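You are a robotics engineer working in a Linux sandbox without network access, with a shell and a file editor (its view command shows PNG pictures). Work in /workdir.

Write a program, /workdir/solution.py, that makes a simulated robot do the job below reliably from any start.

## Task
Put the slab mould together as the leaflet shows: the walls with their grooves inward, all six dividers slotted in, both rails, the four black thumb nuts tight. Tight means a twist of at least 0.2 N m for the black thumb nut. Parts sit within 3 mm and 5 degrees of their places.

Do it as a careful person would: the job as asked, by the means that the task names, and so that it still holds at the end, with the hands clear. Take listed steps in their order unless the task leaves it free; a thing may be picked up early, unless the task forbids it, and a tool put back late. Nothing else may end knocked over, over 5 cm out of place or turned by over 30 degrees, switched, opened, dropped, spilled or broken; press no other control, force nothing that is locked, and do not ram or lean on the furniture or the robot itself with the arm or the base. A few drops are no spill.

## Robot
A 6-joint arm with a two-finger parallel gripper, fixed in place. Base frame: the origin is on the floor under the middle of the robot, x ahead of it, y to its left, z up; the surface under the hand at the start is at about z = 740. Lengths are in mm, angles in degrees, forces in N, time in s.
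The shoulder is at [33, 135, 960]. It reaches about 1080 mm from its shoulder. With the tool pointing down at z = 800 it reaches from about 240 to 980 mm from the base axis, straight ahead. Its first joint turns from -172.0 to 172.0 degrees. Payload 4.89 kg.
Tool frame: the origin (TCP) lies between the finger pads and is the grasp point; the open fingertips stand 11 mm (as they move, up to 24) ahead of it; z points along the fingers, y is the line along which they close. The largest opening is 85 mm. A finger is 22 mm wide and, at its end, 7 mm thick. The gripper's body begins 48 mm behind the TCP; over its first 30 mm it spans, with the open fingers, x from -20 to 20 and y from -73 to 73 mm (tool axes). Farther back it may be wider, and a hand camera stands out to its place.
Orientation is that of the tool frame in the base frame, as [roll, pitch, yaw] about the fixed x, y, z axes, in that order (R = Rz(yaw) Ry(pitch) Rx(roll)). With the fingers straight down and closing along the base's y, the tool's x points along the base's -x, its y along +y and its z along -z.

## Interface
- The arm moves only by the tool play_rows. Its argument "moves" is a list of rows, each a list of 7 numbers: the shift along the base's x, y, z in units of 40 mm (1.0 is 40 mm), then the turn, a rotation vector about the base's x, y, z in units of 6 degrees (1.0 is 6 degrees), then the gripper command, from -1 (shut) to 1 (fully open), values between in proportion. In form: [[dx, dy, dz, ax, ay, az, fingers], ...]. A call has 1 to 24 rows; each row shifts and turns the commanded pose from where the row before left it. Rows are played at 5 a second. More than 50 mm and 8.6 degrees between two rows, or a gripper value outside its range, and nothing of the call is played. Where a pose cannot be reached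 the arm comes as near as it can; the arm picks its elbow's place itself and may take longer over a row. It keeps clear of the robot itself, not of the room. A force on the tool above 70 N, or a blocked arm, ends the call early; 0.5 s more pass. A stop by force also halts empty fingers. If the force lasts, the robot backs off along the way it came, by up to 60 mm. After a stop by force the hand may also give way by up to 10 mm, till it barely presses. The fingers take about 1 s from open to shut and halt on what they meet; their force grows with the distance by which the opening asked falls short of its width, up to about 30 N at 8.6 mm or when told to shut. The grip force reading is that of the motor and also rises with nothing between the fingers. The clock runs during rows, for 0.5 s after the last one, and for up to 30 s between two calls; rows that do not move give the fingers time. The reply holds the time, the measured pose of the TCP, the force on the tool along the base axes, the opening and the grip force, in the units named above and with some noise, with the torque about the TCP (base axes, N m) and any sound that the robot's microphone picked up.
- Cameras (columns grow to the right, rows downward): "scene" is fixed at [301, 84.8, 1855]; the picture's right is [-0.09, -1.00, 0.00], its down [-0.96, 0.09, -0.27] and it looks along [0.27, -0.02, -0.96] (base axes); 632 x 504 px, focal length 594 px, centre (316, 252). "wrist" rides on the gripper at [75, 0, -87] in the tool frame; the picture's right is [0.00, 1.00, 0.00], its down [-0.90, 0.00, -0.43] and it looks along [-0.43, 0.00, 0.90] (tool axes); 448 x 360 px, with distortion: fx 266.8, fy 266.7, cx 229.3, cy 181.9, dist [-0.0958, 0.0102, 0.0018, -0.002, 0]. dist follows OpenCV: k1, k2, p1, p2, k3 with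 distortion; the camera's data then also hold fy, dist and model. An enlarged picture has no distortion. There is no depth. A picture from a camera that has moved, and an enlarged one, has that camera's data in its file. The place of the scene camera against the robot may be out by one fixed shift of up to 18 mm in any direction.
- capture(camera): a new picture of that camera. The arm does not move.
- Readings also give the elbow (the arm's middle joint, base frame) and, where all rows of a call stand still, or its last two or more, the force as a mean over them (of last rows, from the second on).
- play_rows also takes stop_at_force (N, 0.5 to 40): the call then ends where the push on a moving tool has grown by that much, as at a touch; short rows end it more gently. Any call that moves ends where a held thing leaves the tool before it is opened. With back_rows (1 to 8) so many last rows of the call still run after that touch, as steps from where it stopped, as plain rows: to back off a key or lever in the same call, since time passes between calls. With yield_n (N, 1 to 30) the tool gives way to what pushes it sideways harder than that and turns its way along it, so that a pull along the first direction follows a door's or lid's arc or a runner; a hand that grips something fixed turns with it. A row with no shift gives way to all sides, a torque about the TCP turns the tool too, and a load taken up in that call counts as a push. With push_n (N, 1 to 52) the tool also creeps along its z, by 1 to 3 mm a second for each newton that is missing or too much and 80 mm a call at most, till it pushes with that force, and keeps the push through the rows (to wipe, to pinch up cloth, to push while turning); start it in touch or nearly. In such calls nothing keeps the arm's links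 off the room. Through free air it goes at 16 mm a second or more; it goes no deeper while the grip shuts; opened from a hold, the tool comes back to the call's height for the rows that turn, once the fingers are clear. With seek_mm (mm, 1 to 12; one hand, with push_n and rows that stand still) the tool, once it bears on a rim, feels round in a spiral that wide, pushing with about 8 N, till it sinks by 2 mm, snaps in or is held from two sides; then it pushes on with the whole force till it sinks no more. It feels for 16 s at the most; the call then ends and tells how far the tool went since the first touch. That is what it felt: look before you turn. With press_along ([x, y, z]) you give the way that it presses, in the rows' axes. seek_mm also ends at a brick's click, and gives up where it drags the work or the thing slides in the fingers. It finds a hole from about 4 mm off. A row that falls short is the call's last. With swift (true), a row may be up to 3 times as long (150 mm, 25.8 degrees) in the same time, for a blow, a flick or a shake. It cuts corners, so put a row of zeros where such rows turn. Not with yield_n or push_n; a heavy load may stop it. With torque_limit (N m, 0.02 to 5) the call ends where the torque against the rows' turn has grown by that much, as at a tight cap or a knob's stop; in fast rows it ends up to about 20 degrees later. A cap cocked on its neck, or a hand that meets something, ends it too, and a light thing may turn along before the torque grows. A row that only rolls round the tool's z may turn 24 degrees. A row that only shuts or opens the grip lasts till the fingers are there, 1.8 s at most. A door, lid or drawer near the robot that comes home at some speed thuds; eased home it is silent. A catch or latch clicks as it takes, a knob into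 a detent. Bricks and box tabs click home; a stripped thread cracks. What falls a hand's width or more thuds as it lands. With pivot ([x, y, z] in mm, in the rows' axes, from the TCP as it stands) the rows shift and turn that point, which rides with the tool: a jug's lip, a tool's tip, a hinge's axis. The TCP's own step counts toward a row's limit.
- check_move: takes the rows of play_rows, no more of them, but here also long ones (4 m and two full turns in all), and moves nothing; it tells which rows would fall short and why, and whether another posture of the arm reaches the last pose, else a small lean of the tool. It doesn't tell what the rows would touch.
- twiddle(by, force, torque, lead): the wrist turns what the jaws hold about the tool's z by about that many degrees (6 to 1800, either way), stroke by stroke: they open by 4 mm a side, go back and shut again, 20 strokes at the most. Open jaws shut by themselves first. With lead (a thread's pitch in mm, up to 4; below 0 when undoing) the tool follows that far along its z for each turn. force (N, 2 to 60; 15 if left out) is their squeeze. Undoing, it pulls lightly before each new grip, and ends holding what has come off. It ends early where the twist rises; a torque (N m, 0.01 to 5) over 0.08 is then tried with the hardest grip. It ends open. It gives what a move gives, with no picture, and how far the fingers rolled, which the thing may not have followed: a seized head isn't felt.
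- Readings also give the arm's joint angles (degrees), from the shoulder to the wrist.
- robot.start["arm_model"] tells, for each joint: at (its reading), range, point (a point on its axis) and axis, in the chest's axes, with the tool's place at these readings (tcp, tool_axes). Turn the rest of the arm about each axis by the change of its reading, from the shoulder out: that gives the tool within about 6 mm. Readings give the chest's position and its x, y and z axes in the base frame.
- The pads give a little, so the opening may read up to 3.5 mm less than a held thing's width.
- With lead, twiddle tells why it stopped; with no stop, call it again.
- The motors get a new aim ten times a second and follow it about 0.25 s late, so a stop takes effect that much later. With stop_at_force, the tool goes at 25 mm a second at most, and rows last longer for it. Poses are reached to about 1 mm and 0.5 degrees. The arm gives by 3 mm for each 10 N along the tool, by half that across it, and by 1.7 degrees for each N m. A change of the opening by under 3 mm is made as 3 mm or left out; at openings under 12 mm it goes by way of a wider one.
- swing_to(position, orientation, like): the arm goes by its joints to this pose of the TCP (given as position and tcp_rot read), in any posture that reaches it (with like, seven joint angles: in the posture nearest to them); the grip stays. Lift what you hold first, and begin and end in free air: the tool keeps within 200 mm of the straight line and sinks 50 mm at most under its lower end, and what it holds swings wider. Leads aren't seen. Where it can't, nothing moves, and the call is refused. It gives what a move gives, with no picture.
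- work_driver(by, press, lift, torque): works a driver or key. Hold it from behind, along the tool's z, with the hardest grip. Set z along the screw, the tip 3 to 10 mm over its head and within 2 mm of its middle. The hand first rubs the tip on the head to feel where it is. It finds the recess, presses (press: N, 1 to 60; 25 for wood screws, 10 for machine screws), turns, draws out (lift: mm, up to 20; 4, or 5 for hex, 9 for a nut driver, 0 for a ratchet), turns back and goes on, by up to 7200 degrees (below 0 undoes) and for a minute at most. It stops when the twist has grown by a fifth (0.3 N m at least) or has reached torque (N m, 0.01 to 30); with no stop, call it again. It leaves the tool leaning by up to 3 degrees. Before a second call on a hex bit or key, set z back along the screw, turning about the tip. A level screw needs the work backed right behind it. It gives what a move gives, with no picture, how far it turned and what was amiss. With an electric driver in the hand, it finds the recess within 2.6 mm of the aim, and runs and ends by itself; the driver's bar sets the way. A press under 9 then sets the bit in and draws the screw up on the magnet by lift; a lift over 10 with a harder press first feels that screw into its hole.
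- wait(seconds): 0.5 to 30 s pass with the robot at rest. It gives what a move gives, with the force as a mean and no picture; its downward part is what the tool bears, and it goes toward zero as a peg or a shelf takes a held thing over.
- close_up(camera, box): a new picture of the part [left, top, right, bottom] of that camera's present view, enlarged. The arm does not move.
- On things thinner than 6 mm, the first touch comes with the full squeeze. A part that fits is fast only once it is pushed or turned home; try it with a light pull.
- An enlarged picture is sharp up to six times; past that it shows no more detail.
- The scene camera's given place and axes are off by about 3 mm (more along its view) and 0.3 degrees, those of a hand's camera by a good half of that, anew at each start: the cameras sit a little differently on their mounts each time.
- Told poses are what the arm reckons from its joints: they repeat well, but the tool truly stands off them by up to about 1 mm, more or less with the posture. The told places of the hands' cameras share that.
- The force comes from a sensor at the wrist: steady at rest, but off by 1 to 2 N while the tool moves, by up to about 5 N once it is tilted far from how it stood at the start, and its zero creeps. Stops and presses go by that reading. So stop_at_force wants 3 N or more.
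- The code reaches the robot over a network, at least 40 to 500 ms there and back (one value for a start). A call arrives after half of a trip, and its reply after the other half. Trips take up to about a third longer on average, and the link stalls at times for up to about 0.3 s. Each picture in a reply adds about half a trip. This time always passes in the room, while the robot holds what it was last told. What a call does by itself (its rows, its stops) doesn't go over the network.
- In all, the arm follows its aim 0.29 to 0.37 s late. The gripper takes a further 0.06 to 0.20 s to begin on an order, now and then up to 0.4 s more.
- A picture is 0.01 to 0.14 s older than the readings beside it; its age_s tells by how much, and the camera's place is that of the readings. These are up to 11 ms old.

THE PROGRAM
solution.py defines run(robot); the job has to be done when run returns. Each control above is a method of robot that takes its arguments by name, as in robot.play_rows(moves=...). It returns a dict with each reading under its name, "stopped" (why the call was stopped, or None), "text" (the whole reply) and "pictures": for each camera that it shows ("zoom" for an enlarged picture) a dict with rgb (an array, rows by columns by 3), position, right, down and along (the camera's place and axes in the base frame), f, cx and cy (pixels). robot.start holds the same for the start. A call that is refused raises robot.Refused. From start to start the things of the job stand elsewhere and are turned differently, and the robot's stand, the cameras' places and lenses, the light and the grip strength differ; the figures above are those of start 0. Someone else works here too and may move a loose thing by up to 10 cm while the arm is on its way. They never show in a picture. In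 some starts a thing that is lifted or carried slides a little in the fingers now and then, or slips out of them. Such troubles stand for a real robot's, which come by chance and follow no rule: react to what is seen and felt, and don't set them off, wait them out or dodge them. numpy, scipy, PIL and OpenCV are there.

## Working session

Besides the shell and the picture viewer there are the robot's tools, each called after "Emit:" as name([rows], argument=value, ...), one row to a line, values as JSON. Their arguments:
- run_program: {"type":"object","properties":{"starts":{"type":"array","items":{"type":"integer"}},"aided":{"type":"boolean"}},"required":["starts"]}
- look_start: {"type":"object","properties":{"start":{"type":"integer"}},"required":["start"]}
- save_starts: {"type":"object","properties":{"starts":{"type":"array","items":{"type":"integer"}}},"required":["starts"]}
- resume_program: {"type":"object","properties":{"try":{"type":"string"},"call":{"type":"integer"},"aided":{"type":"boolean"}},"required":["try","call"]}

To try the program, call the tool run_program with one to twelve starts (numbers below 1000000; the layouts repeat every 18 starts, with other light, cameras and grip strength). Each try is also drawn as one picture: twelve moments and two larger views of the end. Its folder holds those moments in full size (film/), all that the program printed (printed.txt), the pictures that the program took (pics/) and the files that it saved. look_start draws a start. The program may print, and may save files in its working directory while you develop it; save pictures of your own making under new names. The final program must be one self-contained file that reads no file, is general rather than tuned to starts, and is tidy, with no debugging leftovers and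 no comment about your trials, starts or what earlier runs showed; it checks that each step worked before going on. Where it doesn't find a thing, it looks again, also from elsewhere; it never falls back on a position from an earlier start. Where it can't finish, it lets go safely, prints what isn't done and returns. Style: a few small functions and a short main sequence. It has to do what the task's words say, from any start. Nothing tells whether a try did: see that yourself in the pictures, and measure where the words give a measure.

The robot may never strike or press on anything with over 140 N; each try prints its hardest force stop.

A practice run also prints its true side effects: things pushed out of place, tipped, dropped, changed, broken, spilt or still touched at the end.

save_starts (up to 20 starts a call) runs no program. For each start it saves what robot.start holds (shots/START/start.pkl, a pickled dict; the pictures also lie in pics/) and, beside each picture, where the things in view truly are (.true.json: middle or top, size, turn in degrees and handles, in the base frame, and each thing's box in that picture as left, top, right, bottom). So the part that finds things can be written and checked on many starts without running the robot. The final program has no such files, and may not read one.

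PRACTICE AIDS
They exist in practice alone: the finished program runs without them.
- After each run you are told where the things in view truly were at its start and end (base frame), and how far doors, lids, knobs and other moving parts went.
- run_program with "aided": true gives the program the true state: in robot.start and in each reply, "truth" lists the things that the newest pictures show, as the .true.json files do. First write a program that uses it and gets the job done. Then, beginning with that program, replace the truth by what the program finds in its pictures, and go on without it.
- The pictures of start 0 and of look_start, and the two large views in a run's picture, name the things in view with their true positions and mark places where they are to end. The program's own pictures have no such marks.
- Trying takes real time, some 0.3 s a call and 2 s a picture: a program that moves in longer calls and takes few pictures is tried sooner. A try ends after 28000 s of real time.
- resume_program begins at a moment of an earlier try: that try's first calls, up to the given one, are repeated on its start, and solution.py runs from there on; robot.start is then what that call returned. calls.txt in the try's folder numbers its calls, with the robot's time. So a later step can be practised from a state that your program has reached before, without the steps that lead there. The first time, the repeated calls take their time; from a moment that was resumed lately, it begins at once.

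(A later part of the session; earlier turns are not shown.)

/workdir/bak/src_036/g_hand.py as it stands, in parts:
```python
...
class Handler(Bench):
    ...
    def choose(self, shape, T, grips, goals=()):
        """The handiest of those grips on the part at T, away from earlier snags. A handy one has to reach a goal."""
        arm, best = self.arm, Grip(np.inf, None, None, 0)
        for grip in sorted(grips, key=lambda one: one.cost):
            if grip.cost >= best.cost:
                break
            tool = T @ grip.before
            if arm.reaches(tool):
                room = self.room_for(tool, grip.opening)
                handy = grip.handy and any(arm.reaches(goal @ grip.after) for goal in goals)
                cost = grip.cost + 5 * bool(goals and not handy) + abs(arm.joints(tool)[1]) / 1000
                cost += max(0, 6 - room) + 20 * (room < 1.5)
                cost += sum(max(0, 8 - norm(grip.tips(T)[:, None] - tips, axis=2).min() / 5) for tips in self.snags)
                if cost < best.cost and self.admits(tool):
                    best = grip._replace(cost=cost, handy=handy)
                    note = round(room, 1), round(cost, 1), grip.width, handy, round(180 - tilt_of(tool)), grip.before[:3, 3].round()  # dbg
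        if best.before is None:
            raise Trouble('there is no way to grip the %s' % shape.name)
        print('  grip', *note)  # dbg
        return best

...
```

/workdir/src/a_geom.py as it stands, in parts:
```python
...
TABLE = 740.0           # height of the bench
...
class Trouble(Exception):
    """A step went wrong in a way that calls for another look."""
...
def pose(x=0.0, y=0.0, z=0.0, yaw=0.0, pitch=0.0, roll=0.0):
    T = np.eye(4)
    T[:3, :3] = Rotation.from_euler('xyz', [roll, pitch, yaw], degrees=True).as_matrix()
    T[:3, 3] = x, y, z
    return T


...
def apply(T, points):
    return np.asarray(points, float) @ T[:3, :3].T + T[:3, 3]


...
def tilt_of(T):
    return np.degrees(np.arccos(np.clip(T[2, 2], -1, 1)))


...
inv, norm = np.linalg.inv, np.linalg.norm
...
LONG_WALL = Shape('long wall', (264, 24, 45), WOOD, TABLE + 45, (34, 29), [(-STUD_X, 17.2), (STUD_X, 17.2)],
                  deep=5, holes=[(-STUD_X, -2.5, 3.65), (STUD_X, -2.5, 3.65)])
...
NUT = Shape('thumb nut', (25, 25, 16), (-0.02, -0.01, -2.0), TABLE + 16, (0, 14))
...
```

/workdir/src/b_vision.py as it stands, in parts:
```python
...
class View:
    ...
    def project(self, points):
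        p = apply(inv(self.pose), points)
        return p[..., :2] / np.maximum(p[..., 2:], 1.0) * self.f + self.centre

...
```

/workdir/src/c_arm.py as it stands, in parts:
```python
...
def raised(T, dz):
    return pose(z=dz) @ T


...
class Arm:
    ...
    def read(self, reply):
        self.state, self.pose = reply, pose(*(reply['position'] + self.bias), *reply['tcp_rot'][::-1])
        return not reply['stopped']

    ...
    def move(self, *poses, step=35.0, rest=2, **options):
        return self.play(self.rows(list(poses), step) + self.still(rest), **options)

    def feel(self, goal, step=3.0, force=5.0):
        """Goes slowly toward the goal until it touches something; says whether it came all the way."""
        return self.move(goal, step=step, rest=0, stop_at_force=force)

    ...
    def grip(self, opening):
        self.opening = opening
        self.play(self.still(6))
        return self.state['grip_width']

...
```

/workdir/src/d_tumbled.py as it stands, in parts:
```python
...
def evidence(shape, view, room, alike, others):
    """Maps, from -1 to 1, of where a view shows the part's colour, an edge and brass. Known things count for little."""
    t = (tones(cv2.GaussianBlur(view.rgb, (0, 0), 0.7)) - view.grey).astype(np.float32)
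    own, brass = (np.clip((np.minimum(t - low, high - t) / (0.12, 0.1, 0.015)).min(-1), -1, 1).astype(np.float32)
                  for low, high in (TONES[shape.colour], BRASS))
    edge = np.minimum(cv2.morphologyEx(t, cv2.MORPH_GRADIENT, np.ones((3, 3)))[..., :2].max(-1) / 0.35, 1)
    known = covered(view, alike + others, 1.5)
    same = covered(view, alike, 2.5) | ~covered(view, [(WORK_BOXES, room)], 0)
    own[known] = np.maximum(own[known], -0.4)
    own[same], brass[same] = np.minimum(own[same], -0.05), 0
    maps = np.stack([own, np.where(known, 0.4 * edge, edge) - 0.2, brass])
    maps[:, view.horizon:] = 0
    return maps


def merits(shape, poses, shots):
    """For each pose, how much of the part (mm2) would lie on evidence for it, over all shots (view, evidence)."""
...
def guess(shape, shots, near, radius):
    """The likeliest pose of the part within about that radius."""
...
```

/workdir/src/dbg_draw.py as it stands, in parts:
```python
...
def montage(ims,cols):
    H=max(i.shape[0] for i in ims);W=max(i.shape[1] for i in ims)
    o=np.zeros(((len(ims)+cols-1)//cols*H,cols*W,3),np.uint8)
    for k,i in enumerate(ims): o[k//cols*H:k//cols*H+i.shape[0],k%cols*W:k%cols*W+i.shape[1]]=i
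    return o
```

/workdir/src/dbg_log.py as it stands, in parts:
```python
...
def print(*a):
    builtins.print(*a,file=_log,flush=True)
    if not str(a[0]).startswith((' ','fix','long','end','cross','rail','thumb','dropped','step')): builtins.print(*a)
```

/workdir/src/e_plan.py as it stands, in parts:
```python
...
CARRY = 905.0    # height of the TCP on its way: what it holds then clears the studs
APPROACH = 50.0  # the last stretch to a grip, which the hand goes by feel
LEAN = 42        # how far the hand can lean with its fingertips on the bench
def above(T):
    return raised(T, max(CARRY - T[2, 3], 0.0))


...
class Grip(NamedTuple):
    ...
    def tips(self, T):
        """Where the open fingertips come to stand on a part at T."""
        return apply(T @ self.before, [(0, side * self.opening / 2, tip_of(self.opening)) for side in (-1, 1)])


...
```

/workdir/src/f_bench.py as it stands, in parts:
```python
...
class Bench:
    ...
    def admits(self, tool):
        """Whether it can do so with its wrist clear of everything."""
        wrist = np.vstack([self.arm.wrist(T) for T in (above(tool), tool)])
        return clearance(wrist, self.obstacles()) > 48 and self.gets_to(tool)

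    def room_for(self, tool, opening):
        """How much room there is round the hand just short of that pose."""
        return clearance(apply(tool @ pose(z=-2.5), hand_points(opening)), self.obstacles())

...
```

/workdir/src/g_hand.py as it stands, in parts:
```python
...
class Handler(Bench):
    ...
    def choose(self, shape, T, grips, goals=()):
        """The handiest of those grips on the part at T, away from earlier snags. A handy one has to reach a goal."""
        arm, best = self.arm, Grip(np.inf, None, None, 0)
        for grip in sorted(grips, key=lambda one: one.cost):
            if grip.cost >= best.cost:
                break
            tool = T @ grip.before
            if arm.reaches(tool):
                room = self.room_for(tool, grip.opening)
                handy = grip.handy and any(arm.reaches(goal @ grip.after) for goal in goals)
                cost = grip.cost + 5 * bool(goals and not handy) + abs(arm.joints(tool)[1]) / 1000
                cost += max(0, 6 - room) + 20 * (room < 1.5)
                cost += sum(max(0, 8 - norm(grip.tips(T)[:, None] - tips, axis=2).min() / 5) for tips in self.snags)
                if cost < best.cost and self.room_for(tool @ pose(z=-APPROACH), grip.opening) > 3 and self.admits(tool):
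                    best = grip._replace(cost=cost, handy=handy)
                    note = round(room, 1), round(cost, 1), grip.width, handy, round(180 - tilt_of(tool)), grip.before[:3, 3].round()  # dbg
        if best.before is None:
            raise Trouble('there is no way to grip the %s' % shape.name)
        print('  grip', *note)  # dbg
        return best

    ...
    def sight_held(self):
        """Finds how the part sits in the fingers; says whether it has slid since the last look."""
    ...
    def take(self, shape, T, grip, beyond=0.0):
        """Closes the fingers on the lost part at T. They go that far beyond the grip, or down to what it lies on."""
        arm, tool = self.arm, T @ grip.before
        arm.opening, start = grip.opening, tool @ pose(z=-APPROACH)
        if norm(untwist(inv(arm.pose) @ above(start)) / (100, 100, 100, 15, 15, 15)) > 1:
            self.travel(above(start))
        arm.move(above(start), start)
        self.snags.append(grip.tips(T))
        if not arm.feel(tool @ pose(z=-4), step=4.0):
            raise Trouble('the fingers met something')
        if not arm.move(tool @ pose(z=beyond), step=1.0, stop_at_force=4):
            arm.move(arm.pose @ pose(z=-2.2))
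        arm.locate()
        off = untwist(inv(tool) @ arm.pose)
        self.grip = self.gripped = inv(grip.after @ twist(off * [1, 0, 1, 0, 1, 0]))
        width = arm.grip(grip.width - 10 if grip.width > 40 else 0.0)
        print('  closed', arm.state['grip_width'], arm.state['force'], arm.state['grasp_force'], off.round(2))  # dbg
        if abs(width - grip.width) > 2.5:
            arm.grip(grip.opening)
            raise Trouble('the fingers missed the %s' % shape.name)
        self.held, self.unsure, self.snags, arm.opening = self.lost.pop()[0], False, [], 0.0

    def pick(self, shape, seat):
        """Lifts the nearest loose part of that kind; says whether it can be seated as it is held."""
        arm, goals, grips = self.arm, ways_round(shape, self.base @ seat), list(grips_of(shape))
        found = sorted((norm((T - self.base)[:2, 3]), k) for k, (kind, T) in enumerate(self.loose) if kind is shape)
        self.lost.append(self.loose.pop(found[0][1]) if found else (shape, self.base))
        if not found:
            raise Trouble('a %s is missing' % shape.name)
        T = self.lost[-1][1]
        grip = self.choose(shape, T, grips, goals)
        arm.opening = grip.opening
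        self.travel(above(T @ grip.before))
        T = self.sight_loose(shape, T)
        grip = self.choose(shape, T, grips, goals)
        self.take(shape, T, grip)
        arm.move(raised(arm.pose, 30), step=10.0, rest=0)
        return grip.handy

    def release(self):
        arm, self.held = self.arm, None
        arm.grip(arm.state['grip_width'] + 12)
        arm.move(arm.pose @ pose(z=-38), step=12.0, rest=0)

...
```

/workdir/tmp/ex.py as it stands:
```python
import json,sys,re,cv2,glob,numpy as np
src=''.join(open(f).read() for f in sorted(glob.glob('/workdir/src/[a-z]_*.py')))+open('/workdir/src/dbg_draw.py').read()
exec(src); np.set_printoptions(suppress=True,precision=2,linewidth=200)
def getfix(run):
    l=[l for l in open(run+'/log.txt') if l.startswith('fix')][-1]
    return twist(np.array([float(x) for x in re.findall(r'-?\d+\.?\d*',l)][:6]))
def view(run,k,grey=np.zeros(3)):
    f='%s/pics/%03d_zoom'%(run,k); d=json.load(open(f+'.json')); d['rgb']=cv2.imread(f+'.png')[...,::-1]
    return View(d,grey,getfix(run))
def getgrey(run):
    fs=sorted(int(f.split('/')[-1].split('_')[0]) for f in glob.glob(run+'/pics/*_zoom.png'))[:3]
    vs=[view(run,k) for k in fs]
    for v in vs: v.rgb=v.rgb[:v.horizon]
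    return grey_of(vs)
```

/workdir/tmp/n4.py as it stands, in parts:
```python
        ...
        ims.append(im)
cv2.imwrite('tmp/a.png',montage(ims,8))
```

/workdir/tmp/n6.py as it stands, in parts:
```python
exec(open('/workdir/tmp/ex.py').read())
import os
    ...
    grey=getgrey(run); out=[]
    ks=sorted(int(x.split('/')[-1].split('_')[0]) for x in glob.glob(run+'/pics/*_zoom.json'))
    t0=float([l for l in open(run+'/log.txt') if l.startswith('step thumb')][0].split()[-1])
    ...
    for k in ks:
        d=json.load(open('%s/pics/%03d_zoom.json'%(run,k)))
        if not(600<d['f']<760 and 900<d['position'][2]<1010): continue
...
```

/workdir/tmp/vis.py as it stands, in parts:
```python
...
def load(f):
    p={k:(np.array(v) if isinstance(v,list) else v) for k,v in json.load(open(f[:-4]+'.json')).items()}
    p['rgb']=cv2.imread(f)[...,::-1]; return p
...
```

```bash
cd /workdir; grep -h "HARD\|SHORT" runs/037_start*/log.txt | cut -c1-260 | head; for s in 65 163 173 179; do echo "=== $s"; awk '/step thumb/{f=1} f' runs/037_start$s/log.txt | grep -v "settle\|seen\|closed\|truth \[\]\|twiddle.*None\|grip 6.[12] 0.[01]\|press True\|lower False\|rose to" | awk '!/^  (held|loose|mould)/ || /mould \[ *-?[1-9]/' | cut -c1-100 | head -70; done
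```

```text
  HARD stopped in row 11: the arm was blocked (forearm on something outside); the commanded pose is now the [909.8, -158.0, 781.5] [-0.5, 1.3, 0.8]
=== 65
step thumb nut 1781.8
step thumb nut 1997.7
thumb nut: the thumb nut is not as it was
  hunt 0 [641.5 401.  747.8] 4 0.91 [1, 1, 1, 1] True
  truth [([640, 401, 748], 0, [18, -284, -11]), ([556, 401, 748], 0, [101, -273, -11])]
thumb nut: the thumb nut is not as it was
  hunt 0 [557.4 400.6 747.9] 4 0.77 [1, 1, 1, 1] True
  truth [([556, 401, 748], 0, [102, -273, -11])]
  grip 7.6 -1.1 25.0 False 0 [ 0.  0. 11.]
  down 0 1.5 [-0.6 -0.   1.8] [478. 387. 763.]
  grip 5.5 0.6 25.0 True 0 [ 0.  0. 10.]
  grip 5.6 0.5 25.0 True 0 [ 0.  0. 10.]
thumb nut: the fingers met something
  hunt 0 [641.5 401.  747.9] 2 0.9 [1, 1, 1, 1] True
  truth [([640, 401, 748], 0, [18, -283, -11])]
  grip 5.3 6.7 25.0 False 0 [-0.  0. 11.]
thumb nut: the fingers met something
  hunt 0 [641.6 401.1 747.9] 5 0.91 [1, 1, 1, 1] True
  truth [([640, 401, 748], 0, [18, -283, -11])]
  drag [642. 401. 748.] [  3. -40.   0.] [  3.7 -41.2 -10.1] [-1.9, -2.3, 8.1] None
  hunt 0 [645.  379.  747.7] 3 0.9 [1, 1, 1, 1] True
  truth [([643, 379, 748], 0, [12, -262, -11])]
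  grip 6.2 10.8 25.0 True 0 [ 0.  0. 10.]
  grip 6.1 11.1 25.0 True 0 [ 0.  0. 10.]
thumb nut: the fingers met something
  hunt 0 [659.6 368.5 746.1] 92 0.17 [1, 1, 1, 1] True
  hunt 0 [674.5 378.6 751.6] 84 0.11 [1, 1, 1, 1] True
  hunt 1 [836.  136.4 739.6] 134 0.22 [1, 1, 1, 1] True
  hunt 1 [834.9  89.1 749.4] 121 0.16 [1, 1, 1, 1] True
  hunt 2 [645.5 379.  748.1] 3 0.86 [1, 1, 1, 1] True
  truth [([643, 379, 748], 0, [12, -262, -11])]
  grip 7.8 18.2 25.0 False 0 [-1.  0. 11.]
thumb nut: the fingers met something
  hunt 0 [645.3 378.8 748. ] 5 0.91 [1, 1, 1, 1] True
  truth [([643, 379, 748], 0, [12, -262, -11])]
  grip 10.9 25.7 25.0 False 14 [ 0. -2. 17.]
thumb nut: stopped in row 7: the held thing left the tool
  hunt 0 [552.4 521.2 749.5] 177 1.57 [1, 1, 1, 1] True
  truth [([550, 521, 748], 180, [122, -391, -11])]
  grip 5.8 46.7 25.0 False 42 [ -9.  -0. -26.]
  down 94 1.7 [-0.1  0.1  5.6] [409. 477. 760.]
  hunt 0 [415.4 472.3 747.5] 5 0.73 [1, 1, 1, 1] True
  truth [([414, 473, 748], 0, [251, -326, -11])]
  DROP [533. 348. 905.] [ 118. -218.  146.]
thumb nut: injected
  hunt 0 [478.6 386.8 747.6] 5 0.66 [1, 1, 1, 1] True
  truth [([477, 387, 748], 0, [178, -249, -11])]
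  DROP [641. 272. 905.] [   0. -155.  145.]
thumb nut: injected
  hunt 0 [527.8 353.7 748.1] 3 0.93 [1, 1, 1, 1] True
  truth [([526, 354, 748], 0, [125, -222, -11])]
  grip 7.7 -1.1 25.0 False 0 [-1. -0. 11.]
  down 0 1.1 [-0.   0.1  1.9] [478. 386. 763.]
  rim [ 0.6  0.2 11.7] [0.6, 0.7, 1.3]
  seek [0.8 0.7 4.2] [0.5, 0.3, 0.6]  it sank and bears again, or is h
step thumb nut 3334.3
  DROP [454. 379. 905.] [ 200. -239.  146.]
thumb nut: injected
  hunt 0 [415.3 472.5 747.7] 5 0.69 [1, 1, 1, 1] True
  truth [([413, 473, 748], 0, [252, -327, -11])]
step thumb nut 3642.5
  grip 6.2 7.4 25.0 False 12 [ 2. -3. 12.]
  grip 6.2 7.4 25.0 False 12 [ 2. -3. 12.]
thumb nut: the thumb nut needs a better grip
  DROP [806. 573. 905.] [-125. -475.  145.]
thumb nut: injected
  hunt 0 [846.2 548.9 748.3] 177 1.44 [1, 1, 1, 1] True
  truth [([843, 549, 748], 180, [-165, -456, -12])]
  grip 4.6 48.7 25.0 False 42 [ -4.  -7. -26.]
  down 96 1.1 [0.6 0.3 1.8] [493. 391. 764.]
=== 163
step thumb nut 876.6
  DROP [ 702. -139.  905.] [116.  93. 145.]
thumb nut: injected
  hunt 0 [729.1 -60.9 752.3] 32 0.4 [1, 1, 1, 1] True
  hunt 0 [726.  -15.8 763.1] 43 0.39 [1, 1, 1, 1] True
  hunt 1 [728.7 -72.6 750.8] 52 0.32 [1, 1, 1, 1] True
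  hunt 1 [ 733.  -106.7  751.1] 40 0.34 [1, 1, 1, 1] True
  hunt 2 [727.4 -60.  748.5] 22 0.35 [1, 1, 1, 1] True
  hunt 2 [726.6 -16.3 749.2] 19 0.32 [1, 1, 1, 1] True
  hunt 3 [730.9 -89.5 748.6] 18 0.4 [1, 1, 1, 1] True
  truth [([700, -105, 813], 180, [81, 93, 53])]
  grip 0.0 25.8 25.0 False 14 [-1.  0. 11.]
thumb nut: the fingers met something
  hunt 0 [730.1 -61.9 748.6] 45 0.39 [1, 1, 1, 1] True
  hunt 0 [725.1 -11.8 749.1] 47 0.27 [1, 1, 1, 1] True
  hunt 1 [743.7 577.8 747.8] 60 0.47 [1, 1, 1, 1] True
  hunt 1 [ 701.1 -104.   813.4] 177 0.52 [1, 1, 1, 1] True
  hunt 2 [725.9   5.2 748.5] 22 0.36 [1, 1, 1, 1] True
  hunt 2 [729.  -61.1 755.4] 28 0.36 [1, 1, 1, 1] True
  hunt 3 [ 700.6 -104.1  813.3] 174 1.31 [1, 1, 1, 1] True
  truth [([700, -105, 813], 180, [81, 93, 53])]
  grip 5.6 44.1 25.0 False 42 [ -8.  -9. -17.]
  down 92 0.5 [ 0.1 -0.  -1.3] [539. 246. 768.]
  hunt 0 [531.7 248.3 754.4] 90 0.85 [1, 1, 1, 1] True
  truth [([532, 247, 753], 90, [-280, -53, -6])]
  grip 7.2 15.3 25.0 False 42 [-6. 14.  8.]
  down 6 1.3 [ 0.2 -0.7  1.9] [525. 288. 764.]
  hunt 0 [531.9 295.3 747.8] 2 0.87 [1, 1, 1, 1] True
  truth [([532, 295, 748], 0, [-328, -51, -11])]
  grip 7.4 -1.1 25.0 False 0 [ 1.  0. 11.]
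  DROP [521. 309. 938.] [-342.  -61.  178.]
thumb nut: injected
  hunt 0 [492.3 225.9 749.7] 177 1.54 [1, 1, 1, 1] True
  truth [([492, 225, 748], 180, [-260, -95, -11])]
  grip 6.1 46.6 25.0 False 42 [ -9.   0. -26.]
  down 94 1.9 [0.1 0.4 4.3] [525. 261. 761.]
  hunt 0 [522.  263.2 747.6] 4 0.92 [1, 1, 1, 1] True
  truth [([522, 263, 748], 0, [-297, -62, -11])]
  DROP [692. 145. 905.] [-168.  101.  146.]
thumb nut: injected
  hunt 0 [635.9 206.3 753.6] 91 0.82 [1, 1, 1, 1] True
  truth [([636, 205, 753], 90, [-232, 48, -6])]
  grip 1.9 19.7 25.0 False 42 [  0. -15.   8.]
  DROP [621. 222. 945.] [-250.   34.  186.]
thumb nut: injected
  hunt 0 [662.7 151.4 748.4] 176 1.5 [1, 1, 1, 1] True
  truth [([663, 150, 748], 180, [-175, 72, -11])]
  grip 4.8 47.6 25.0 False 42 [ -9.  -3. -26.]
  down 92 1.4 [-0.2 -0.5  2.6] [543. 237. 763.]
  hunt 0 [535.4 251.4 752.7] 93 0.84 [1, 1, 1, 1] True
  truth [([535, 251, 753], 90, [-284, -50, -6])]
  grip 5.3 17.6 25.0 False 42 [13. -9.  7.]
  down 10 0.7 [-0.3  0.2  1.7] [532. 307. 765.]
  hunt 0 [531.6 298.  747.6] 3 0.93 [1, 1, 1, 1] True
  truth [([532, 298, 748], 0, [-331, -50, -11])]
  grip 7.2 -1.2 25.0 False 0 [ 0. -0. 11.]
  down 0 1.6 [-0.6 -0.6  1.4] [491. 346. 763.]
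step thumb nut 2557.7
step thumb nut 2802.3
  grip 6.1 6.2 25.0 False 6 [ 0. -2. 11.]
thumb nut: the thumb nut needs a better grip
  down 0 -0.5 [0.3 0.5 0.1] [533. 298. 767.]
  rim [ 0.   0.1 12.8] [1.1, -0.5, 2.3]
  seek [ 0.2 -0.3  4.6] [1.0, -0.5, 2.9]  it sank and bears again, or is h
step thumb nut 3070.1
The mould is together and its nuts are tight.
=== 173
step thumb nut 1329.3
  grip 5.8 0.3 25.0 True 0 [ 0.  0. 10.]
  grip 5.7 0.3 25.0 True 0 [ 0.  0. 10.]
  DROP [567. 301. 906.] [  47. -158.  146.]
thumb nut: injected
  hunt 0 [607.4 289.5 744.3] 145 0.69 [1, 1, 1, 1] True
  grip 0.0 69.3 25.0 False 14 [  3.  12. -17.]
thumb nut: the fingers met something
  hunt 0 [603.3 291.3 747.7] 169 0.9 [1, 1, 1, 1] True
  grip 3.5 57.3 25.0 False 42 [ -5.   2. -27.]
  down 105 -0.3 [-0.1 -0.5  0.8] [476. 406. 767.]
  hunt 0 [474.5 388.9 752.8] 87 0.76 [1, 1, 1, 1] True
  grip 7.8 19.3 25.0 False 28 [15.  8.  5.]
  down 18 1.1 [ 0.1 -0.  -0.3] [465. 393. 766.]
  hunt 0 [467.8 389.8 748.2] 4 0.83 [1, 1, 1, 1] True
  grip 7.8 -0.5 25.0 False 0 [ 1. -0. 11.]
  DROP [471. 390. 928.] [ 141. -250.  168.]
thumb nut: injected
  hunt 0 [583.5 343.4 750.1] 178 1.56 [1, 1, 1, 1] True
  grip 6.5 47.1 25.0 False 42 [  6.   5. -26.]
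  down 96 1.5 [-0.5  0.3 -0.2] [459. 391. 766.]
  hunt 0 [449.9 388.1 749.6] 37 0.89 [1, 1, 1, 1] True
  grip 7.0 2.0 25.0 False 42 [-0. -2. 15.]
  down 0 0.5 [ 0.4  0.1 -1.2] [476. 391. 767.]
  DROP [524. 284. 904.] [  91. -142.  145.]
thumb nut: injected
  hunt 0 [666.6 271.1 851. ] 24 0.08 [1, 1, 1, 1] False
  hunt 0 [699.1 443.6 752.6] 30 0.06 [1, 1, 1, 1] True
  hunt 1 [784.8 340.  752.8] 91 0.82 [1, 1, 1, 1] True
  truth [([785, 339, 753], 90, [-171, -191, -7])]
  grip 6.6 28.6 25.0 False 0 [-13.  11.  -5.]
  down 48 1.1 [-0.2  0.3 -3.9] [395. 482. 770.]
  hunt 0 [394.7 478.6 747.7] 7 0.76 [1, 1, 1, 1] True
  truth [([395, 478, 748], 0, [215, -339, -11])]
  grip 7.3 0.4 25.0 False 0 [ 2.  0. 11.]
  down 0 1.6 [0.9 0.5 2.1] [392. 490. 763.]
step thumb nut 2573.8
  DROP [680. 270. 904.] [ -65. -124.  145.]
thumb nut: injected
  hunt 0 [587.2 294.9 749.5] 178 1.53 [1, 1, 1, 1] True
  grip 5.9 46.9 25.0 False 42 [ -9.   1. -26.]
  down 94 1.9 [ 0.3 -0.8  4.6] [484. 378. 760.]
  hunt 0 [469.  386.3 753.6] 93 0.8 [1, 1, 1, 1] True
  grip 6.2 16.2 25.0 False 42 [-14.  -7.   7.]
  down 8 1.5 [-0.1 -0.2  1.4] [484. 387. 764.]
  hunt 0 [472.6 389.6 747.9] 7 0.68 [1, 1, 1, 1] True
  grip 7.5 0.6 25.0 False 0 [-2. -0. 11.]
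  down 0 1.7 [0.3 0.7 1.9] [475. 389. 763.]
step thumb nut 3143.1
  twiddle [  0.5  -0.2  -0.2   0.   -0.  129.2] it turns too hard, or the strokes slip, at about 0.3
step thumb nut 3424.1
  grip 6.2 7.4 25.0 False 12 [ 2. -3. 12.]
  grip 6.2 7.4 25.0 False 12 [ 2. -3. 12.]
thumb nut: the thumb nut needs a better grip
  down 0 -0.1 [ 0.1  0.2 -0.2] [475. 394. 768.]
The mould is together and its nuts are tight.
=== 179
step thumb nut 891.9
  DROP [ 742. -224.  905.] [-213.  -68.  145.]
thumb nut: injected
  hunt 0 [ 706.6 -220.   750. ] 178 1.58 [1, 1, 1, 1] True
  grip 6.3 47.5 25.0 False 42 [ -1.   8. -26.]
thumb nut: stopped in row 9: the held thing left the tool
  hunt 0 [ 685.7 -227.   750.5] 176 1.36 [1, 1, 1, 1] True
  grip 5.4 46.9 25.0 False 42 [ -9.   1. -26.]
  DROP [604. -38. 905.] [-200. -299.  146.]
thumb nut: injected
  hunt 0 [611.  -87.3 747.7] 2 0.91 [1, 1, 1, 1] True
  grip 7.3 -1.2 25.0 False 0 [-0.  0. 11.]
  down 0 1.5 [ 0.6 -0.1  1.1] [606. -23. 763.]
step thumb nut 1368.9
  DROP [ 647. -256.  904.] [-116.  -93.  145.]
thumb nut: injected
  hunt 0 [ 681.3 -183.8  747.6] 6 0.74 [1, 1, 1, 1] True
  truth [([680, -183, 748], 0, [-184, -137, -11])]
  DROP [ 646. -256.  905.] [-115.  -93.  145.]
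thumb nut: injected
  hunt 0 [ 742.4 -458.9  766.6] 51 0.47 [1, 1, 1, 1] True
  hunt 0 [ 773.2 -437.5  748.7] 34 0.33 [1, 0, 1, 1] True
  hunt 1 [ 733.6 -479.1  748.6] 45 0.57 [1, 1, 1, 1] True
  hunt 1 [ 758.6 -456.   749.5] 47 0.37 [1, 1, 1, 1] True
  hunt 2 [ 613.4 -280.5  804.8] 29 0.36 [1, 1, 1, 1] True
  hunt 2 [ 662.  -367.1  752.3] 35 0.31 [1, 1, 1, 1] True
  hunt 3 [ 613.8 -279.5  805.6] 33 0.39 [1, 1, 1, 1] True
  truth [([614, -278, 813], 180, [-77, -92, 54])]
  grip 7.2 0.8 25.0 False 28 [ 1. -1. 14.]
  down 0 -0.0 [ 0.3 -0.7  0.4] [ 593. -149.  766.]
thumb nut: the thumb nut is not as it was
  hunt 0 [ 592.  -150.2  749.4] 179 1.58 [1, 1, 1, 1] True
  truth [([591, -149, 748], 180, [-128, -213, -11])]
  grip 5.8 47.3 25.0 False 42 [  8.  -1. -26.]
  down 96 1.5 [0.2 0.6 4.3] [ 597. -136.  761.]
  hunt 0 [ 587.8 -150.8  751.7] 100 0.8 [1, 1, 1, 1] True
  truth [([587, -149, 753], 90, [-124, -216, -6])]
  grip 6.2 23.6 25.0 False 28 [12. 14.  0.]
  down 30 0.6 [-0.5  0.3 -3.1] [ 586. -142.  769.]
  hunt 0 [ 589.5 -145.5  747.5] 4 0.83 [1, 1, 1, 1] True
  truth [([588, -145, 748], 0, [-127, -218, -11])]
step thumb nut 2305.1
thumb nut: stopped in row 11: the held thing left the tool
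  hunt 0 [ 605.5 -128.8  749.2] 180 1.57 [1, 1, 1, 1] True
  grip 5.6 47.6 25.0 False 42 [ -8.   0. -26.]
  down 96 1.6 [-0.3  0.1  5.2] [ 596. -101.  760.]
  hunt 0 [597.2 -85.7 752.9] 92 0.81 [1, 1, 1, 1] True
  grip 5.7 15.6 25.0 False 42 [-11.  10.   8.]
  down 6 1.1 [-0.2  0.3  2.3] [590. -93. 764.]
  hunt 0 [596.9 -86.5 747.7] 3 0.93 [1, 1, 1, 1] True
  grip 7.3 -0.7 25.0 False 0 [ 1. -0. 11.]
  down 0 1.4 [ 0.1 -0.6  2. ] [599. -86. 763.]
step thumb nut 2818.3
The mould is together and its nuts are tight.
```

```bash
cd /workdir; awk '/step thumb/{exit} 1' runs/037_start65/log.txt | grep -v "settle\|seen\|truth \[\]\|press True\|lower\|sides" | awk '!/^  (held|loose|mould|closed|rim|seek)/ || /mould \[ *-?[1-9]/' | cut -c1-120 | head -70; grep -n -B2 -A3 "too hard" runs/037_start173/log.txt | cut -c1-150
```

```text
fix [ 1.19 -1.33 -0.7   0.01  0.05 -0.17 -1.34 -1.85 -0.    0.02  0.16  0.21] [0.14 0.32 0.2  0.37 0.23 0.33]
step long wall 101.9
  grip 14.1 0.1 24.0 True 0 [34.  0. -5.]
  grip 14.4 0.1 24.0 True 0 [34.  0. -5.]
long wall: the long wall does not show in the fingers
long wall: stopped in row 7: the held thing left the tool
  hunt 0 [691.4 183.5 782.1] 0 1.53 [2, 2, 2, 2] True
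  truth [([691, 185, 782], 0, [-72, -40, 22])]
  mould [-2.26  3.21  0.   -0.    0.   -0.86] 0.04 4
long wall: the mould is not where it was
  grip 20.2 0.0 24.0 True 0 [-34.   0.  -5.]
  grip 20.5 0.0 24.0 True 0 [34.  0. -5.]
step long wall 374.7
  grip 20.1 0.1 24.0 True 0 [-34.   0.  -5.]
  grip 20.1 0.1 24.0 True 0 [-34.   0.  -5.]
  mould [ 4.44  0.45 -0.07 -0.    0.01  1.49] 0.95 4
step end wall 460.2
  grip 19.5 0.1 16.0 True 0 [ 0.  0. -5.]
  grip 20.0 0.1 16.0 True 0 [ 0.  0. -5.]
step end wall 525.5
  grip 0.0 42.2 16.0 False 36 [-48.  -1.  -0.]
  grip 0.0 42.2 16.0 False 36 [48.  1. -0.]
end wall: the fingers met something
  hunt 0 [ 936.4 -145.5  763.3] 1 1.02 [1, 1, 1] True
  truth [([936, -144, 762], 0, [-343, 221, 2])]
  grip 0.0 49.9 16.0 False 27 [45.  3. -0.]
  grip 0.0 50.0 16.0 False 27 [45.  3. -0.]
end wall: the end wall needs a better grip
end wall: stopped in row 6: the held thing left the tool
  hunt 0 [858.1 -99.7 749.3] 87 1.79 [2, 1, 1, 1] True
  truth [([862, -97, 750], 87, [-264, 183, -10])]
  grip 12.6 5.7 45.0 False 0 [-50. -25. -22.]
  down 90 8.2 [-0.  -0.5  1.5] [475. 403. 768.]
  hunt 0 [433.7 438.5 748.2] 92 3.63 [2, 1, 2, 1] True
  truth [([432, 438, 748], 90, [229, -295, -11])]
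  grip 15.6 -0.7 45.0 False 0 [  0.  25. -23.]
  toppled 15.6
  down 0 15.7 [0.8 0.3 4.2] [437. 436. 760.]
  grip 19.5 0.1 16.0 True 0 [ 0.  0. -5.]
  lerr [0.6 0.5] 180
  grip 19.5 0.1 16.0 True 0 [ 0.  0. -5.]
step long divider 924.1
  grip 8.2 0.1 4.0 True 0 [0. 0. 3.]
  lerr [-0.6 -1.7] 0
  grip 8.1 0.1 4.0 True 0 [0. 0. 3.]
step long divider 1000.9
  grip 8.0 0.1 4.0 True 0 [0. 0. 3.]
  grip 7.9 0.1 4.0 True 0 [0. 0. 3.]
step cross divider 1060.6
  grip 7.9 0.1 4.0 True 0 [0. 0. 3.]
  grip 7.5 0.1 4.0 True 0 [0. 0. 3.]
step cross divider 1135.0
  grip 8.0 0.1 4.0 True 0 [0. 0. 3.]
  grip 7.8 0.1 4.0 True 0 [0. 0. 3.]
step cross divider 1204.6
  grip 7.8 0.1 4.0 True 0 [0. 0. 3.]
  grip 7.7 0.1 4.0 True 0 [0. 0. 3.]
step cross divider 1281.0
  grip 12.6 0.0 4.0 True 0 [0. 0. 3.]
  grip 12.1 0.0 4.0 True 0 [0. 0. 3.]
step rail 1350.9
  grip 5.3 0.8 20.0 True 0 [10.  0. 17.]
  lerr [56.8 47.1] 4
rail: the rail is not as it was
  hunt 0 [705.9 428.9 751.6] 4 1.34 [2, 2, 2, 2] True
  truth [([708, 429, 752], 4, [-46, -320, -8]), ([717, 309, 754], 8, [-70, -202, -6])]
  grip 16.3 2.4 20.0 False 4 [-64.   0.  17.]
  down 0 0.9 [0.5 0.4 1.5] [485. 394. 763.]
  grip 5.3 0.8 20.0 True 0 [10.  0. 17.]
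  grip 4.7 1.4 20.0 True 0 [10.  0. 17.]
338-  twiddle [  0.5   0.5   1.4  -0.2  -1.2 150. ] None 1050.0 7
339-  twiddle [  0.4  -0.2   1.1   0.1   0.8 149. ] None 1050.0 7
340:  twiddle [  0.5  -0.2  -0.2   0.   -0.  129.2] it turns too hard, or the strokes slip, at about 0.31 N m 110.0 3
341-  twiddle [ 0.3 -0.   0.1 -0.  -0.3 21.4] the twist at the wrist rose to the torque asked for 187.0 6
342-  press True 0.5
343-step thumb nut 3424.1
```

View /workdir/runs/037_start65/film.png

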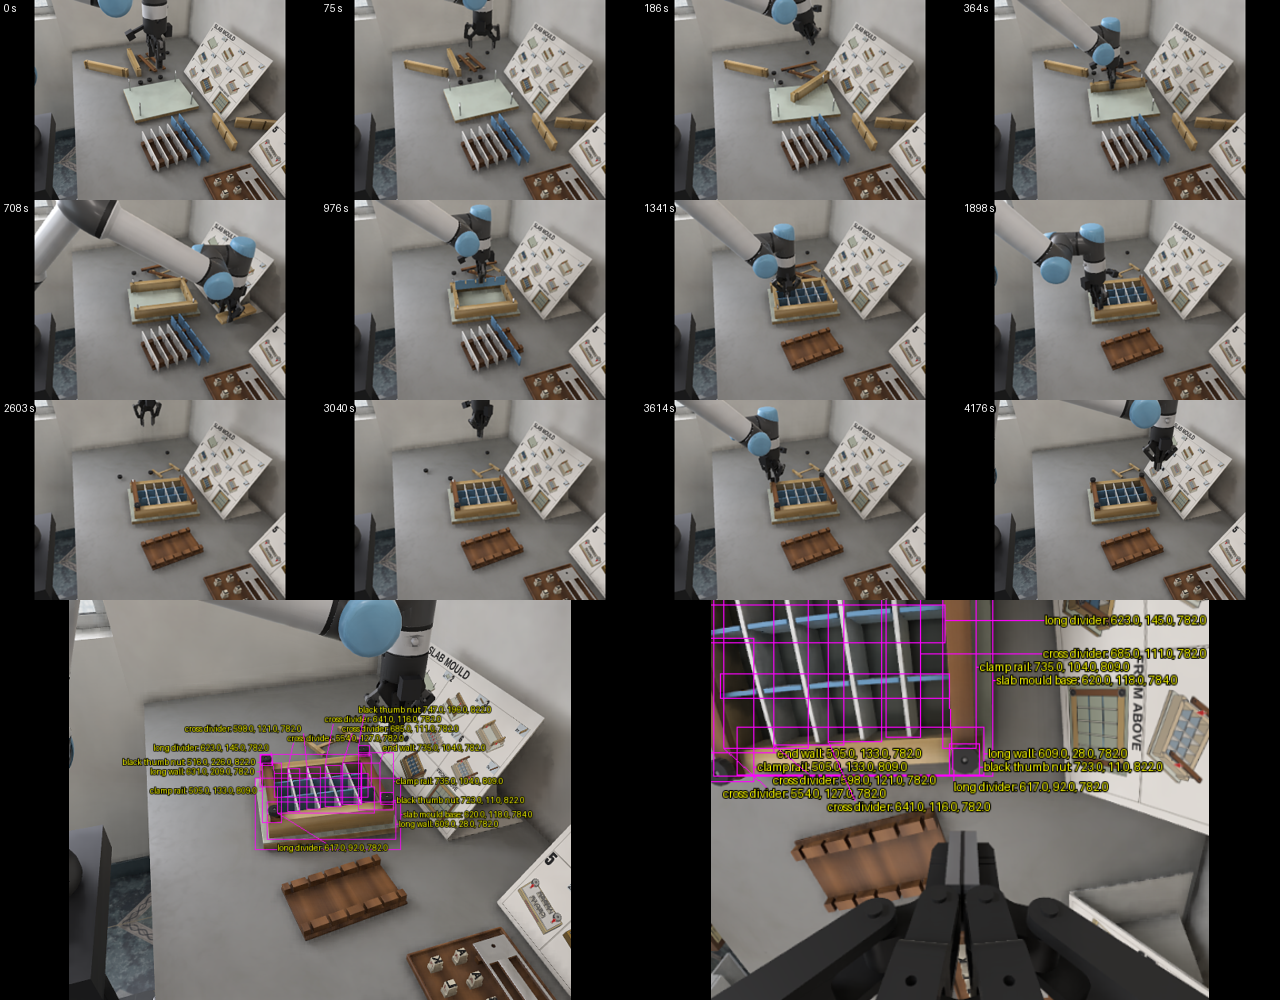

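```bash
cd /workdir; for r in 036_start173 037_start173; do grep -A3 "step end wall" runs/$r/log.txt | cut -c1-90; done; sed -n 2,12p runs/037_start65/log.txt | cut -c1-130; ls runs/037_start65/*.jpg | head -5;  sed -n '95,125p' runs/037_start65/calls.txt | tr '\n' ';'; grep -h "^  grip 0\.[0-9]" runs/037*/log.txt | grep -v " 25.0 " | sort | uniq -c
```

```text
step end wall 430.6
  mould [ 0.18  0.69 -0.26  0.    0.   -0.08] 1.0 4
  seen long wall [  0.57 -91.23  45.01] -0.02 0.88
  seen long wall [-0.5  90.67 45.01] -179.85 0.95
--
step end wall 521.6
  grip 0.0 26.0 16.0 True 0 [ 0.  0. -5.]
  sides [-0.74, -1.85]
  loose [  -0.62    0.13    0.54    0.15    0.01 -179.95] [0.94] 2
step end wall 309.7
  mould [-0.28  0.62 -0.23  0.    0.   -0.02] 1.0 4
  seen long wall [  0.07 -91.4   45.01] 0.09 0.87
  seen long wall [ 0.22 90.4  45.01] -179.9 0.95
--
step end wall 384.3
  grip 0.0 42.2 16.0 False 36 [-48.  -1.  -0.]
  sides [-0.72, -1.15]
  loose [  -0.58   -0.39    0.5     0.16   -0.05 -179.9 ] [0.95] 2
step long wall 101.9
  grip 14.1 0.1 24.0 True 0 [34.  0. -5.]
  sides [-3.14, -0.4]
  loose [ 0.32 -0.3  -0.11 -0.07  0.03 -0.04] [0.97] 3
  grip 14.4 0.1 24.0 True 0 [34.  0. -5.]
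  closed 24.0 [-0.1, 0.5, 0.9] 36.8 [ 0.74 -0.13  0.38 -0.33 -0.09  0.04]
  held [ 0.   -0.24 -0.13 -0.    0.17 -0.25] 0.01 25.7 150.0
long wall: the long wall does not show in the fingers
long wall: stopped in row 7: the held thing left the tool
  hunt 0 [691.4 183.5 782.1] 0 1.53 [2, 2, 2, 2] True
  truth [([691, 185, 782], 0, [-72, -40, 22])]
runs/037_start65/fit001_longwall1_01.jpg
runs/037_start65/fit002_base1_03.jpg
runs/037_start65/fit003_rail1_03.jpg
runs/037_start65/fit004_rail1_00.jpg
runs/037_start65/fit005_rail1_59.jpg
95 160.6 s close_up;96 165.1 s play_rows;97 165.4 s close_up;98 170.0 s play_rows;99 170.2 s close_up;100 175.9 s play_rows;101 180.4 s play_rows;102 180.6 s close_up;103 185.8 s play_rows;104 186.0 s close_up;105 186.4 s close_up;106 191.0 s play_rows;107 191.2 s close_up;108 191.5 s close_up;109 196.1 s play_rows;110 196.4 s close_up;111 196.8 s close_up;112 201.5 s play_rows;113 201.7 s close_up;114 202.1 s close_up;115 204.5 s play_rows;116 207.3 s play_rows;117 207.6 s close_up;118 207.9 s close_up;119 208.3 s close_up;120 208.6 s close_up;121 209.8 s play_rows;122 213.9 s play_rows;123 214.1 s close_up;124 217.1 s play_rows;125 217.3 s close_up;      2   grip 0.0 26.1 20.0 True 0 [-10.   0.  17.]
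      2   grip 0.0 42.2 16.0 False 36 [-48.  -1.  -0.]
      2   grip 0.0 42.2 16.0 False 36 [48.  1. -0.]
      1   grip 0.0 49.9 16.0 False 27 [45.  3. -0.]
      1   grip 0.0 50.0 16.0 False 27 [-45.  -3.  -0.]
      2   grip 0.0 50.0 16.0 False 27 [45.  3. -0.]
```

```bash
cd /workdir; sed -n '72,95p' runs/037_start65/calls.txt | tr '\n' ';'; ls runs/037_start65/pics | grep png | sort -n | sed -n '45,62p' | tr '\n' ' '; python3 - <<'E'
import glob,json,cv2,numpy as np
r='/workdir/runs/037_start65/'
fs=sorted(glob.glob(r+'pics/*_zoom.png'),key=lambda f:int(f.split('/')[-1].split('_')[0]))
for f in fs[:80]:
    k=int(f.split('/')[-1].split('_')[0])
    if 70<=k<=100:
        d=json.load(open(f[:-3]+'json')); print(k,np.round(d['position']),round(d['f']))
E
```

```text
72 103.2 s close_up;73 103.5 s close_up;74 103.9 s close_up;75 126.5 s play_rows;76 131.9 s play_rows;77 132.2 s close_up;78 132.7 s close_up;79 133.0 s close_up;80 135.5 s play_rows;81 138.7 s play_rows;82 140.8 s play_rows;83 141.0 s close_up;84 143.8 s play_rows;85 145.2 s play_rows;86 150.0 s play_rows;87 150.3 s close_up;88 150.7 s close_up;89 152.9 s play_rows;90 153.4 s check_move;91 153.7 s check_move;92 155.7 s play_rows;93 156.7 s play_rows;94 160.3 s play_rows;95 160.6 s close_up;086_zoom.png 087_zoom.png 089_zoom.png 090_zoom.png 091_zoom.png 095_zoom.png 096_zoom.png 097_zoom.png 102_zoom.png 107_zoom.png 108_zoom.png 116_zoom.png 119_zoom.png 121_zoom.png 125_zoom.png 128_zoom.png 129_zoom.png 131_zoom.png 70 [ 468.  164. 1072.] 611
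71 [ 468.  164. 1072.] 640
73 [ 498.   50. 1073.] 617
74 [ 498.   50. 1073.] 648
75 [ 498.   50. 1073.] 567
77 [ 498.   50. 1073.] 597
79 [ 546.    8. 1073.] 585
80 [ 546.    8. 1073.] 603
82 [ 546.    8. 1073.] 626
83 [ 546.    8. 1073.] 646
85 [ 733.   59. 1072.] 587
86 [ 733.   59. 1072.] 628
87 [ 733.   59. 1072.] 622
89 [ 733.   59. 1072.] 587
90 [ 733.   59. 1072.] 628
91 [ 733.   59. 1072.] 622
95 [580. 392. 993.] 611
96 [580. 392. 993.] 649
97 [580. 392. 993.] 633
```

View /workdir/runs/037_start65/fit001_longwall1_01.jpg

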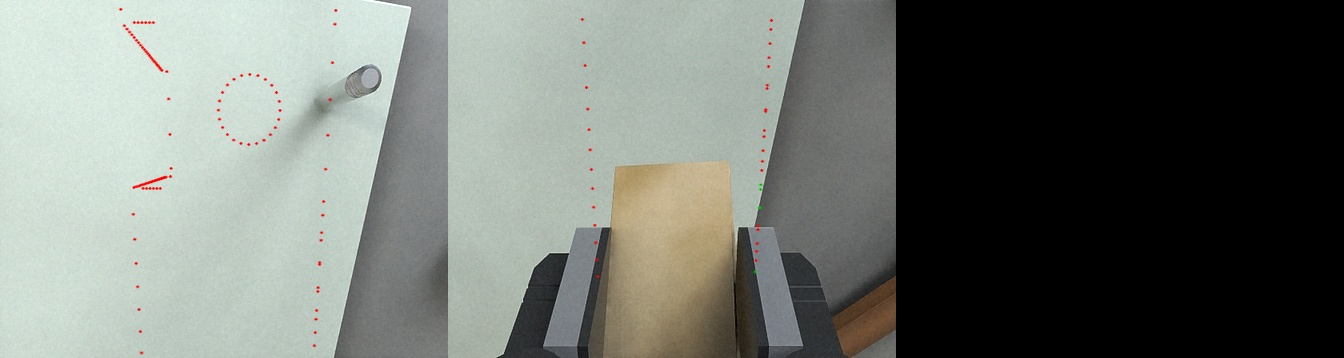

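```bash
cd /workdir; python3 - <<'E'
def sub(f,a,b):
    s=open(f).read(); assert s.count(a)==1,(f,a,s.count(a)); open(f,'w').write(s.replace(a,b))
sub('src/g_hand.py','''                if cost < best.cost and self.room_for(tool @ pose(z=-APPROACH), grip.opening) > 3 and self.admits(tool):
''','''                if cost < best.cost and self.admits(tool):
''')
sub('src/g_hand.py','''        arm.move(above(start), start)
        self.snags.append(grip.tips(T))
        if not arm.feel(tool @ pose(z=-4), step=4.0):
''','''        arm.move(above(start))
        self.snags.append(grip.tips(T))
        if not (arm.feel(start, step=5.0) and arm.feel(tool @ pose(z=-4), step=4.0)):
''')
sub('src/g_hand.py','''        arm.move(raised(arm.pose, 30), step=10.0, rest=0)
        return grip.handy
''','''        self.lift()
        return grip.handy

    def lift(self):
        """Raises the part just taken. A long wall that then hangs askew would sweep the bench, so it goes back."""
        arm, start = self.arm, self.arm.pose
        arm.move(raised(start, 30), step=10.0, rest=0)
        if self.held is LONG_WALL:
            arm.move(above(start))
            with suppress(Trouble):
                self.sight_held()
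        if self.unsure:
            arm.feel(start, step=5.0)
            self.lost.append((self.held, start))
            self.release()
            raise Trouble('it has slipped in the fingers')
''')
sub('src/e_plan.py',"APPROACH = 50.0  # the last stretch to a grip, which the hand goes by feel","APPROACH = 50.0  # the last stretch to a grip, which the hand goes along its fingers")
E
cat > tmp/n2.py <<'E'
exec(open('/workdir/tmp/ex.py').read())
import pickle,os
out=[]
for f in sorted(glob.glob('runs/037_start*/log.txt')):
    run=os.path.dirname(f); on=False; hs=[]; L=open(f).read().split('\n')
    for i,l in enumerate(L):
        if l.startswith('step'): on='thumb' in l
        if on and l.startswith('  hunt'):
            m=re.match(r'  hunt (\d) \[(.*?)\] (\d+) (\S+)',l)
            tl=next(x for x in L[i:] if x.startswith('  truth')); tr=eval(tl[8:])
            p=np.array(m.group(2).split(),float)
            true=any(norm(p-t[0])<10 for t in tr) or (not tr and L[i+1].startswith('  truth') and float(m.group(4))>0.6)
            hs.append((p,int(m.group(3)),float(m.group(4)),true))
    if not hs: continue
    ks=sorted(int(x.split('/')[-1].split('_')[0]) for x in glob.glob(run+'/pics/*_zoom.json'))
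    J={k:json.load(open('%s/pics/%03d_zoom.json'%(run,k))) for k in ks}
    groups=[]; cur=[]
    for k in ks:
        d=J[k]; z=560<d['f']<760 and d['position'][2]>1040; ok=z and (not cur or norm(np.array(d['position'])-J[cur[-1]]['position'])>30)
        if ok: cur.append(k)
        else:
            if len(cur)>=3: groups.append(cur)
            cur=[k] if z else []
    if len(cur)>=3: groups.append(cur)
    grey=getgrey(run); last=-1
    for p,tilt,m,true in hs:
        for g in groups:
            g4=[k for k in g if k>last and norm((lambda v:v.project(p)-v.size/2)(view(run,k)))<70][:4]
            if len(g4)>=3:
                last=g4[-1]; out.append(dict(run=run,ks=g4,p=p,tilt=tilt,m=m,grey=grey,true=true)); break
pickle.dump(out,open('tmp/nuts37.pkl','wb'))
print(len(out),sum(o['true'] for o in out))
seen=set(); ims=[]
for o in out:
    key=(o['run'],tuple((o['p']/60).round()))
    if (not o['true'] and o['m']>0.33 or o['true'] and o['m']<0.7) and key not in seen:
        seen.add(key)
        for k in o['ks'][:2]:
            v=view(o['run'],k,o['grey']); im=cv2.resize(np.clip(cv2.getRectSubPix(v.rgb[...,::-1].copy(),(110,110),tuple(map(float,v.project(o['p']))))*1.3,0,255).astype(np.uint8),(130,130),interpolation=cv2.INTER_CUBIC)
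            cv2.putText(im,'%s %s %.2f'%(o['run'][-3:],'T' if o['true'] else 'F',o['m']),(2,12),0,0.45,(0,255,255),1); ims.append(im)
cv2.imwrite('tmp/a.png',montage(ims,10))
E
python3 tmp/n2.py
```

```text
96 65
```

View /workdir/tmp/a.png

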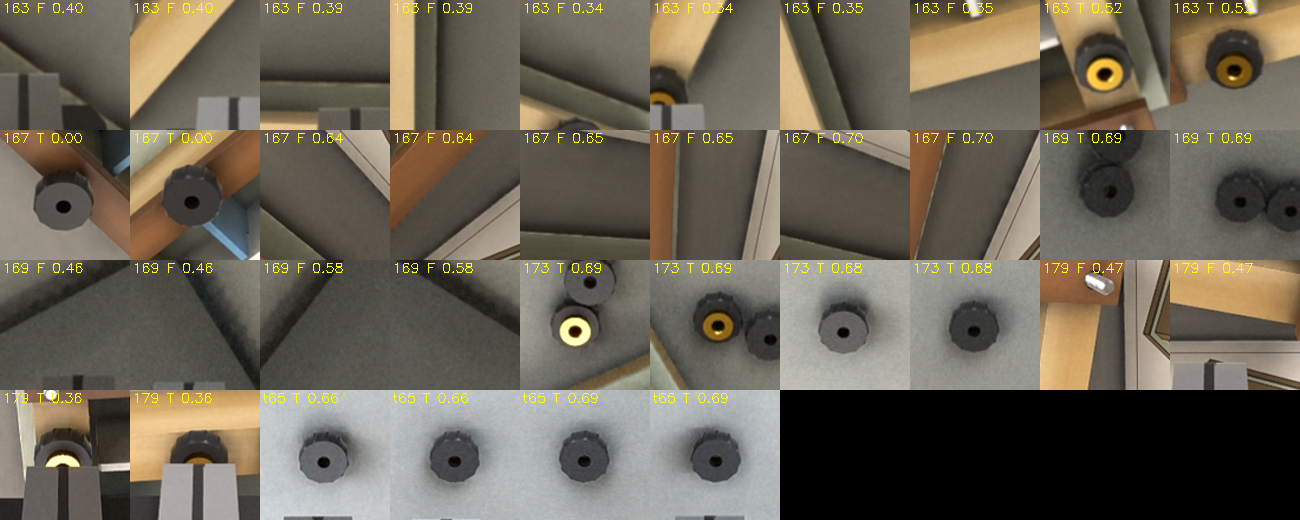

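```bash
cd /workdir; python3 - <<'E'
def sub(f,a,b):
    s=open(f).read(); assert s.count(a)==1,(f,a,s.count(a)); open(f,'w').write(s.replace(a,b))
sub('src/d_tumbled.py','''    own, brass = (np.clip(''','''    if shape is NUT:  # shade is dark too, but broad
        disc = cv2.getStructuringElement(cv2.MORPH_ELLIPSE, (int(view.f / 22) * 2 + 1,) * 2)
        t[..., 0] -= np.minimum(cv2.morphologyEx(t[..., 0].copy(), cv2.MORPH_CLOSE, disc), 0)
    own, brass = (np.clip(''')
E
cat > tmp/n7.py <<'E'
exec(open('/workdir/tmp/ex.py').read())
import pickle,time
if len(sys.argv)>1: exec(open(sys.argv[1]).read())
N=pickle.load(open('tmp/nuts37.pkl','rb'))+[dict(o,true=True) for o in pickle.load(open('tmp/nuts.pkl','rb'))]
seen=set(); sel=[]
for o in N:
    key=(o['run'],tuple((o['p']/40).round()),o['tilt']//45*o['true'])
    if key not in seen and (not o['true'] or o['m']<0.85): seen.add(key); sel.append(o)
WORK_BOXES=np.array([[(x,y,0),(x+100,y+100,0)] for x in range(200,1200,100) for y in range(-700,700,100)],float)
R={True:[],False:[]}; te=0
for o in sel:
    views=[view(o['run'],k,o['grey']) for k in o['ks']]
    t0=time.time(); shots=[(v,evidence(NUT,v,pose(z=TABLE),[],[])) for v in views]; te+=time.time()-t0
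    T=guess(NUT,shots,o['p']+(4,-3,0),20); m=merits(NUT,T[None],shots)[0]/len(shots)/625
    R[o['true']].append((round(float(m),2),o['m'],o['run'][-3:],int(apply(T,(0,0,-8))[2]),round(tilt_of(T))))
print('true',sorted(R[True])[:14]); print('false',sorted(R[False])[::-1][:10], te/len(sel))
E
python3 tmp/n7.py
```

```text
true [(0.17, 0.49, '173', 774, 49), (0.19, 0.36, '173', 782, 44), (0.26, 0.51, '173', 769, 9), (0.3, 0.0, '167', 821, 2), (0.37, 0.36, '179', 805, 39), (0.5, 0.83, '176', 747, 7), (0.51, 0.39, '165', 749, 40), (0.61, 0.81, '140', 747, 6), (0.64, 0.83, '142', 747, 7), (0.65, 0.74, '179', 747, 6), (0.66, 0.66, 't65', 747, 6), (0.66, 0.71, '149', 747, 6), (0.66, 0.71, '149', 747, 7), (0.67, 0.83, '173', 747, 6)]
false [(0.85, 0.11, 't65', 747, 7), (0.82, 0.17, 't65', 748, 6), (0.38, 0.34, '163', 809, 29), (0.31, 0.47, '179', 782, 28), (0.26, 0.32, '178', 764, 39), (0.15, 0.22, 't65', 778, 32), (0.14, 0.4, '163', 750, 45), (0.13, 0.29, '178', 802, 29), (0.12, 0.64, '167', 790, 28), (0.12, 0.32, '178', 831, 15)] 0.3931561400813441
```

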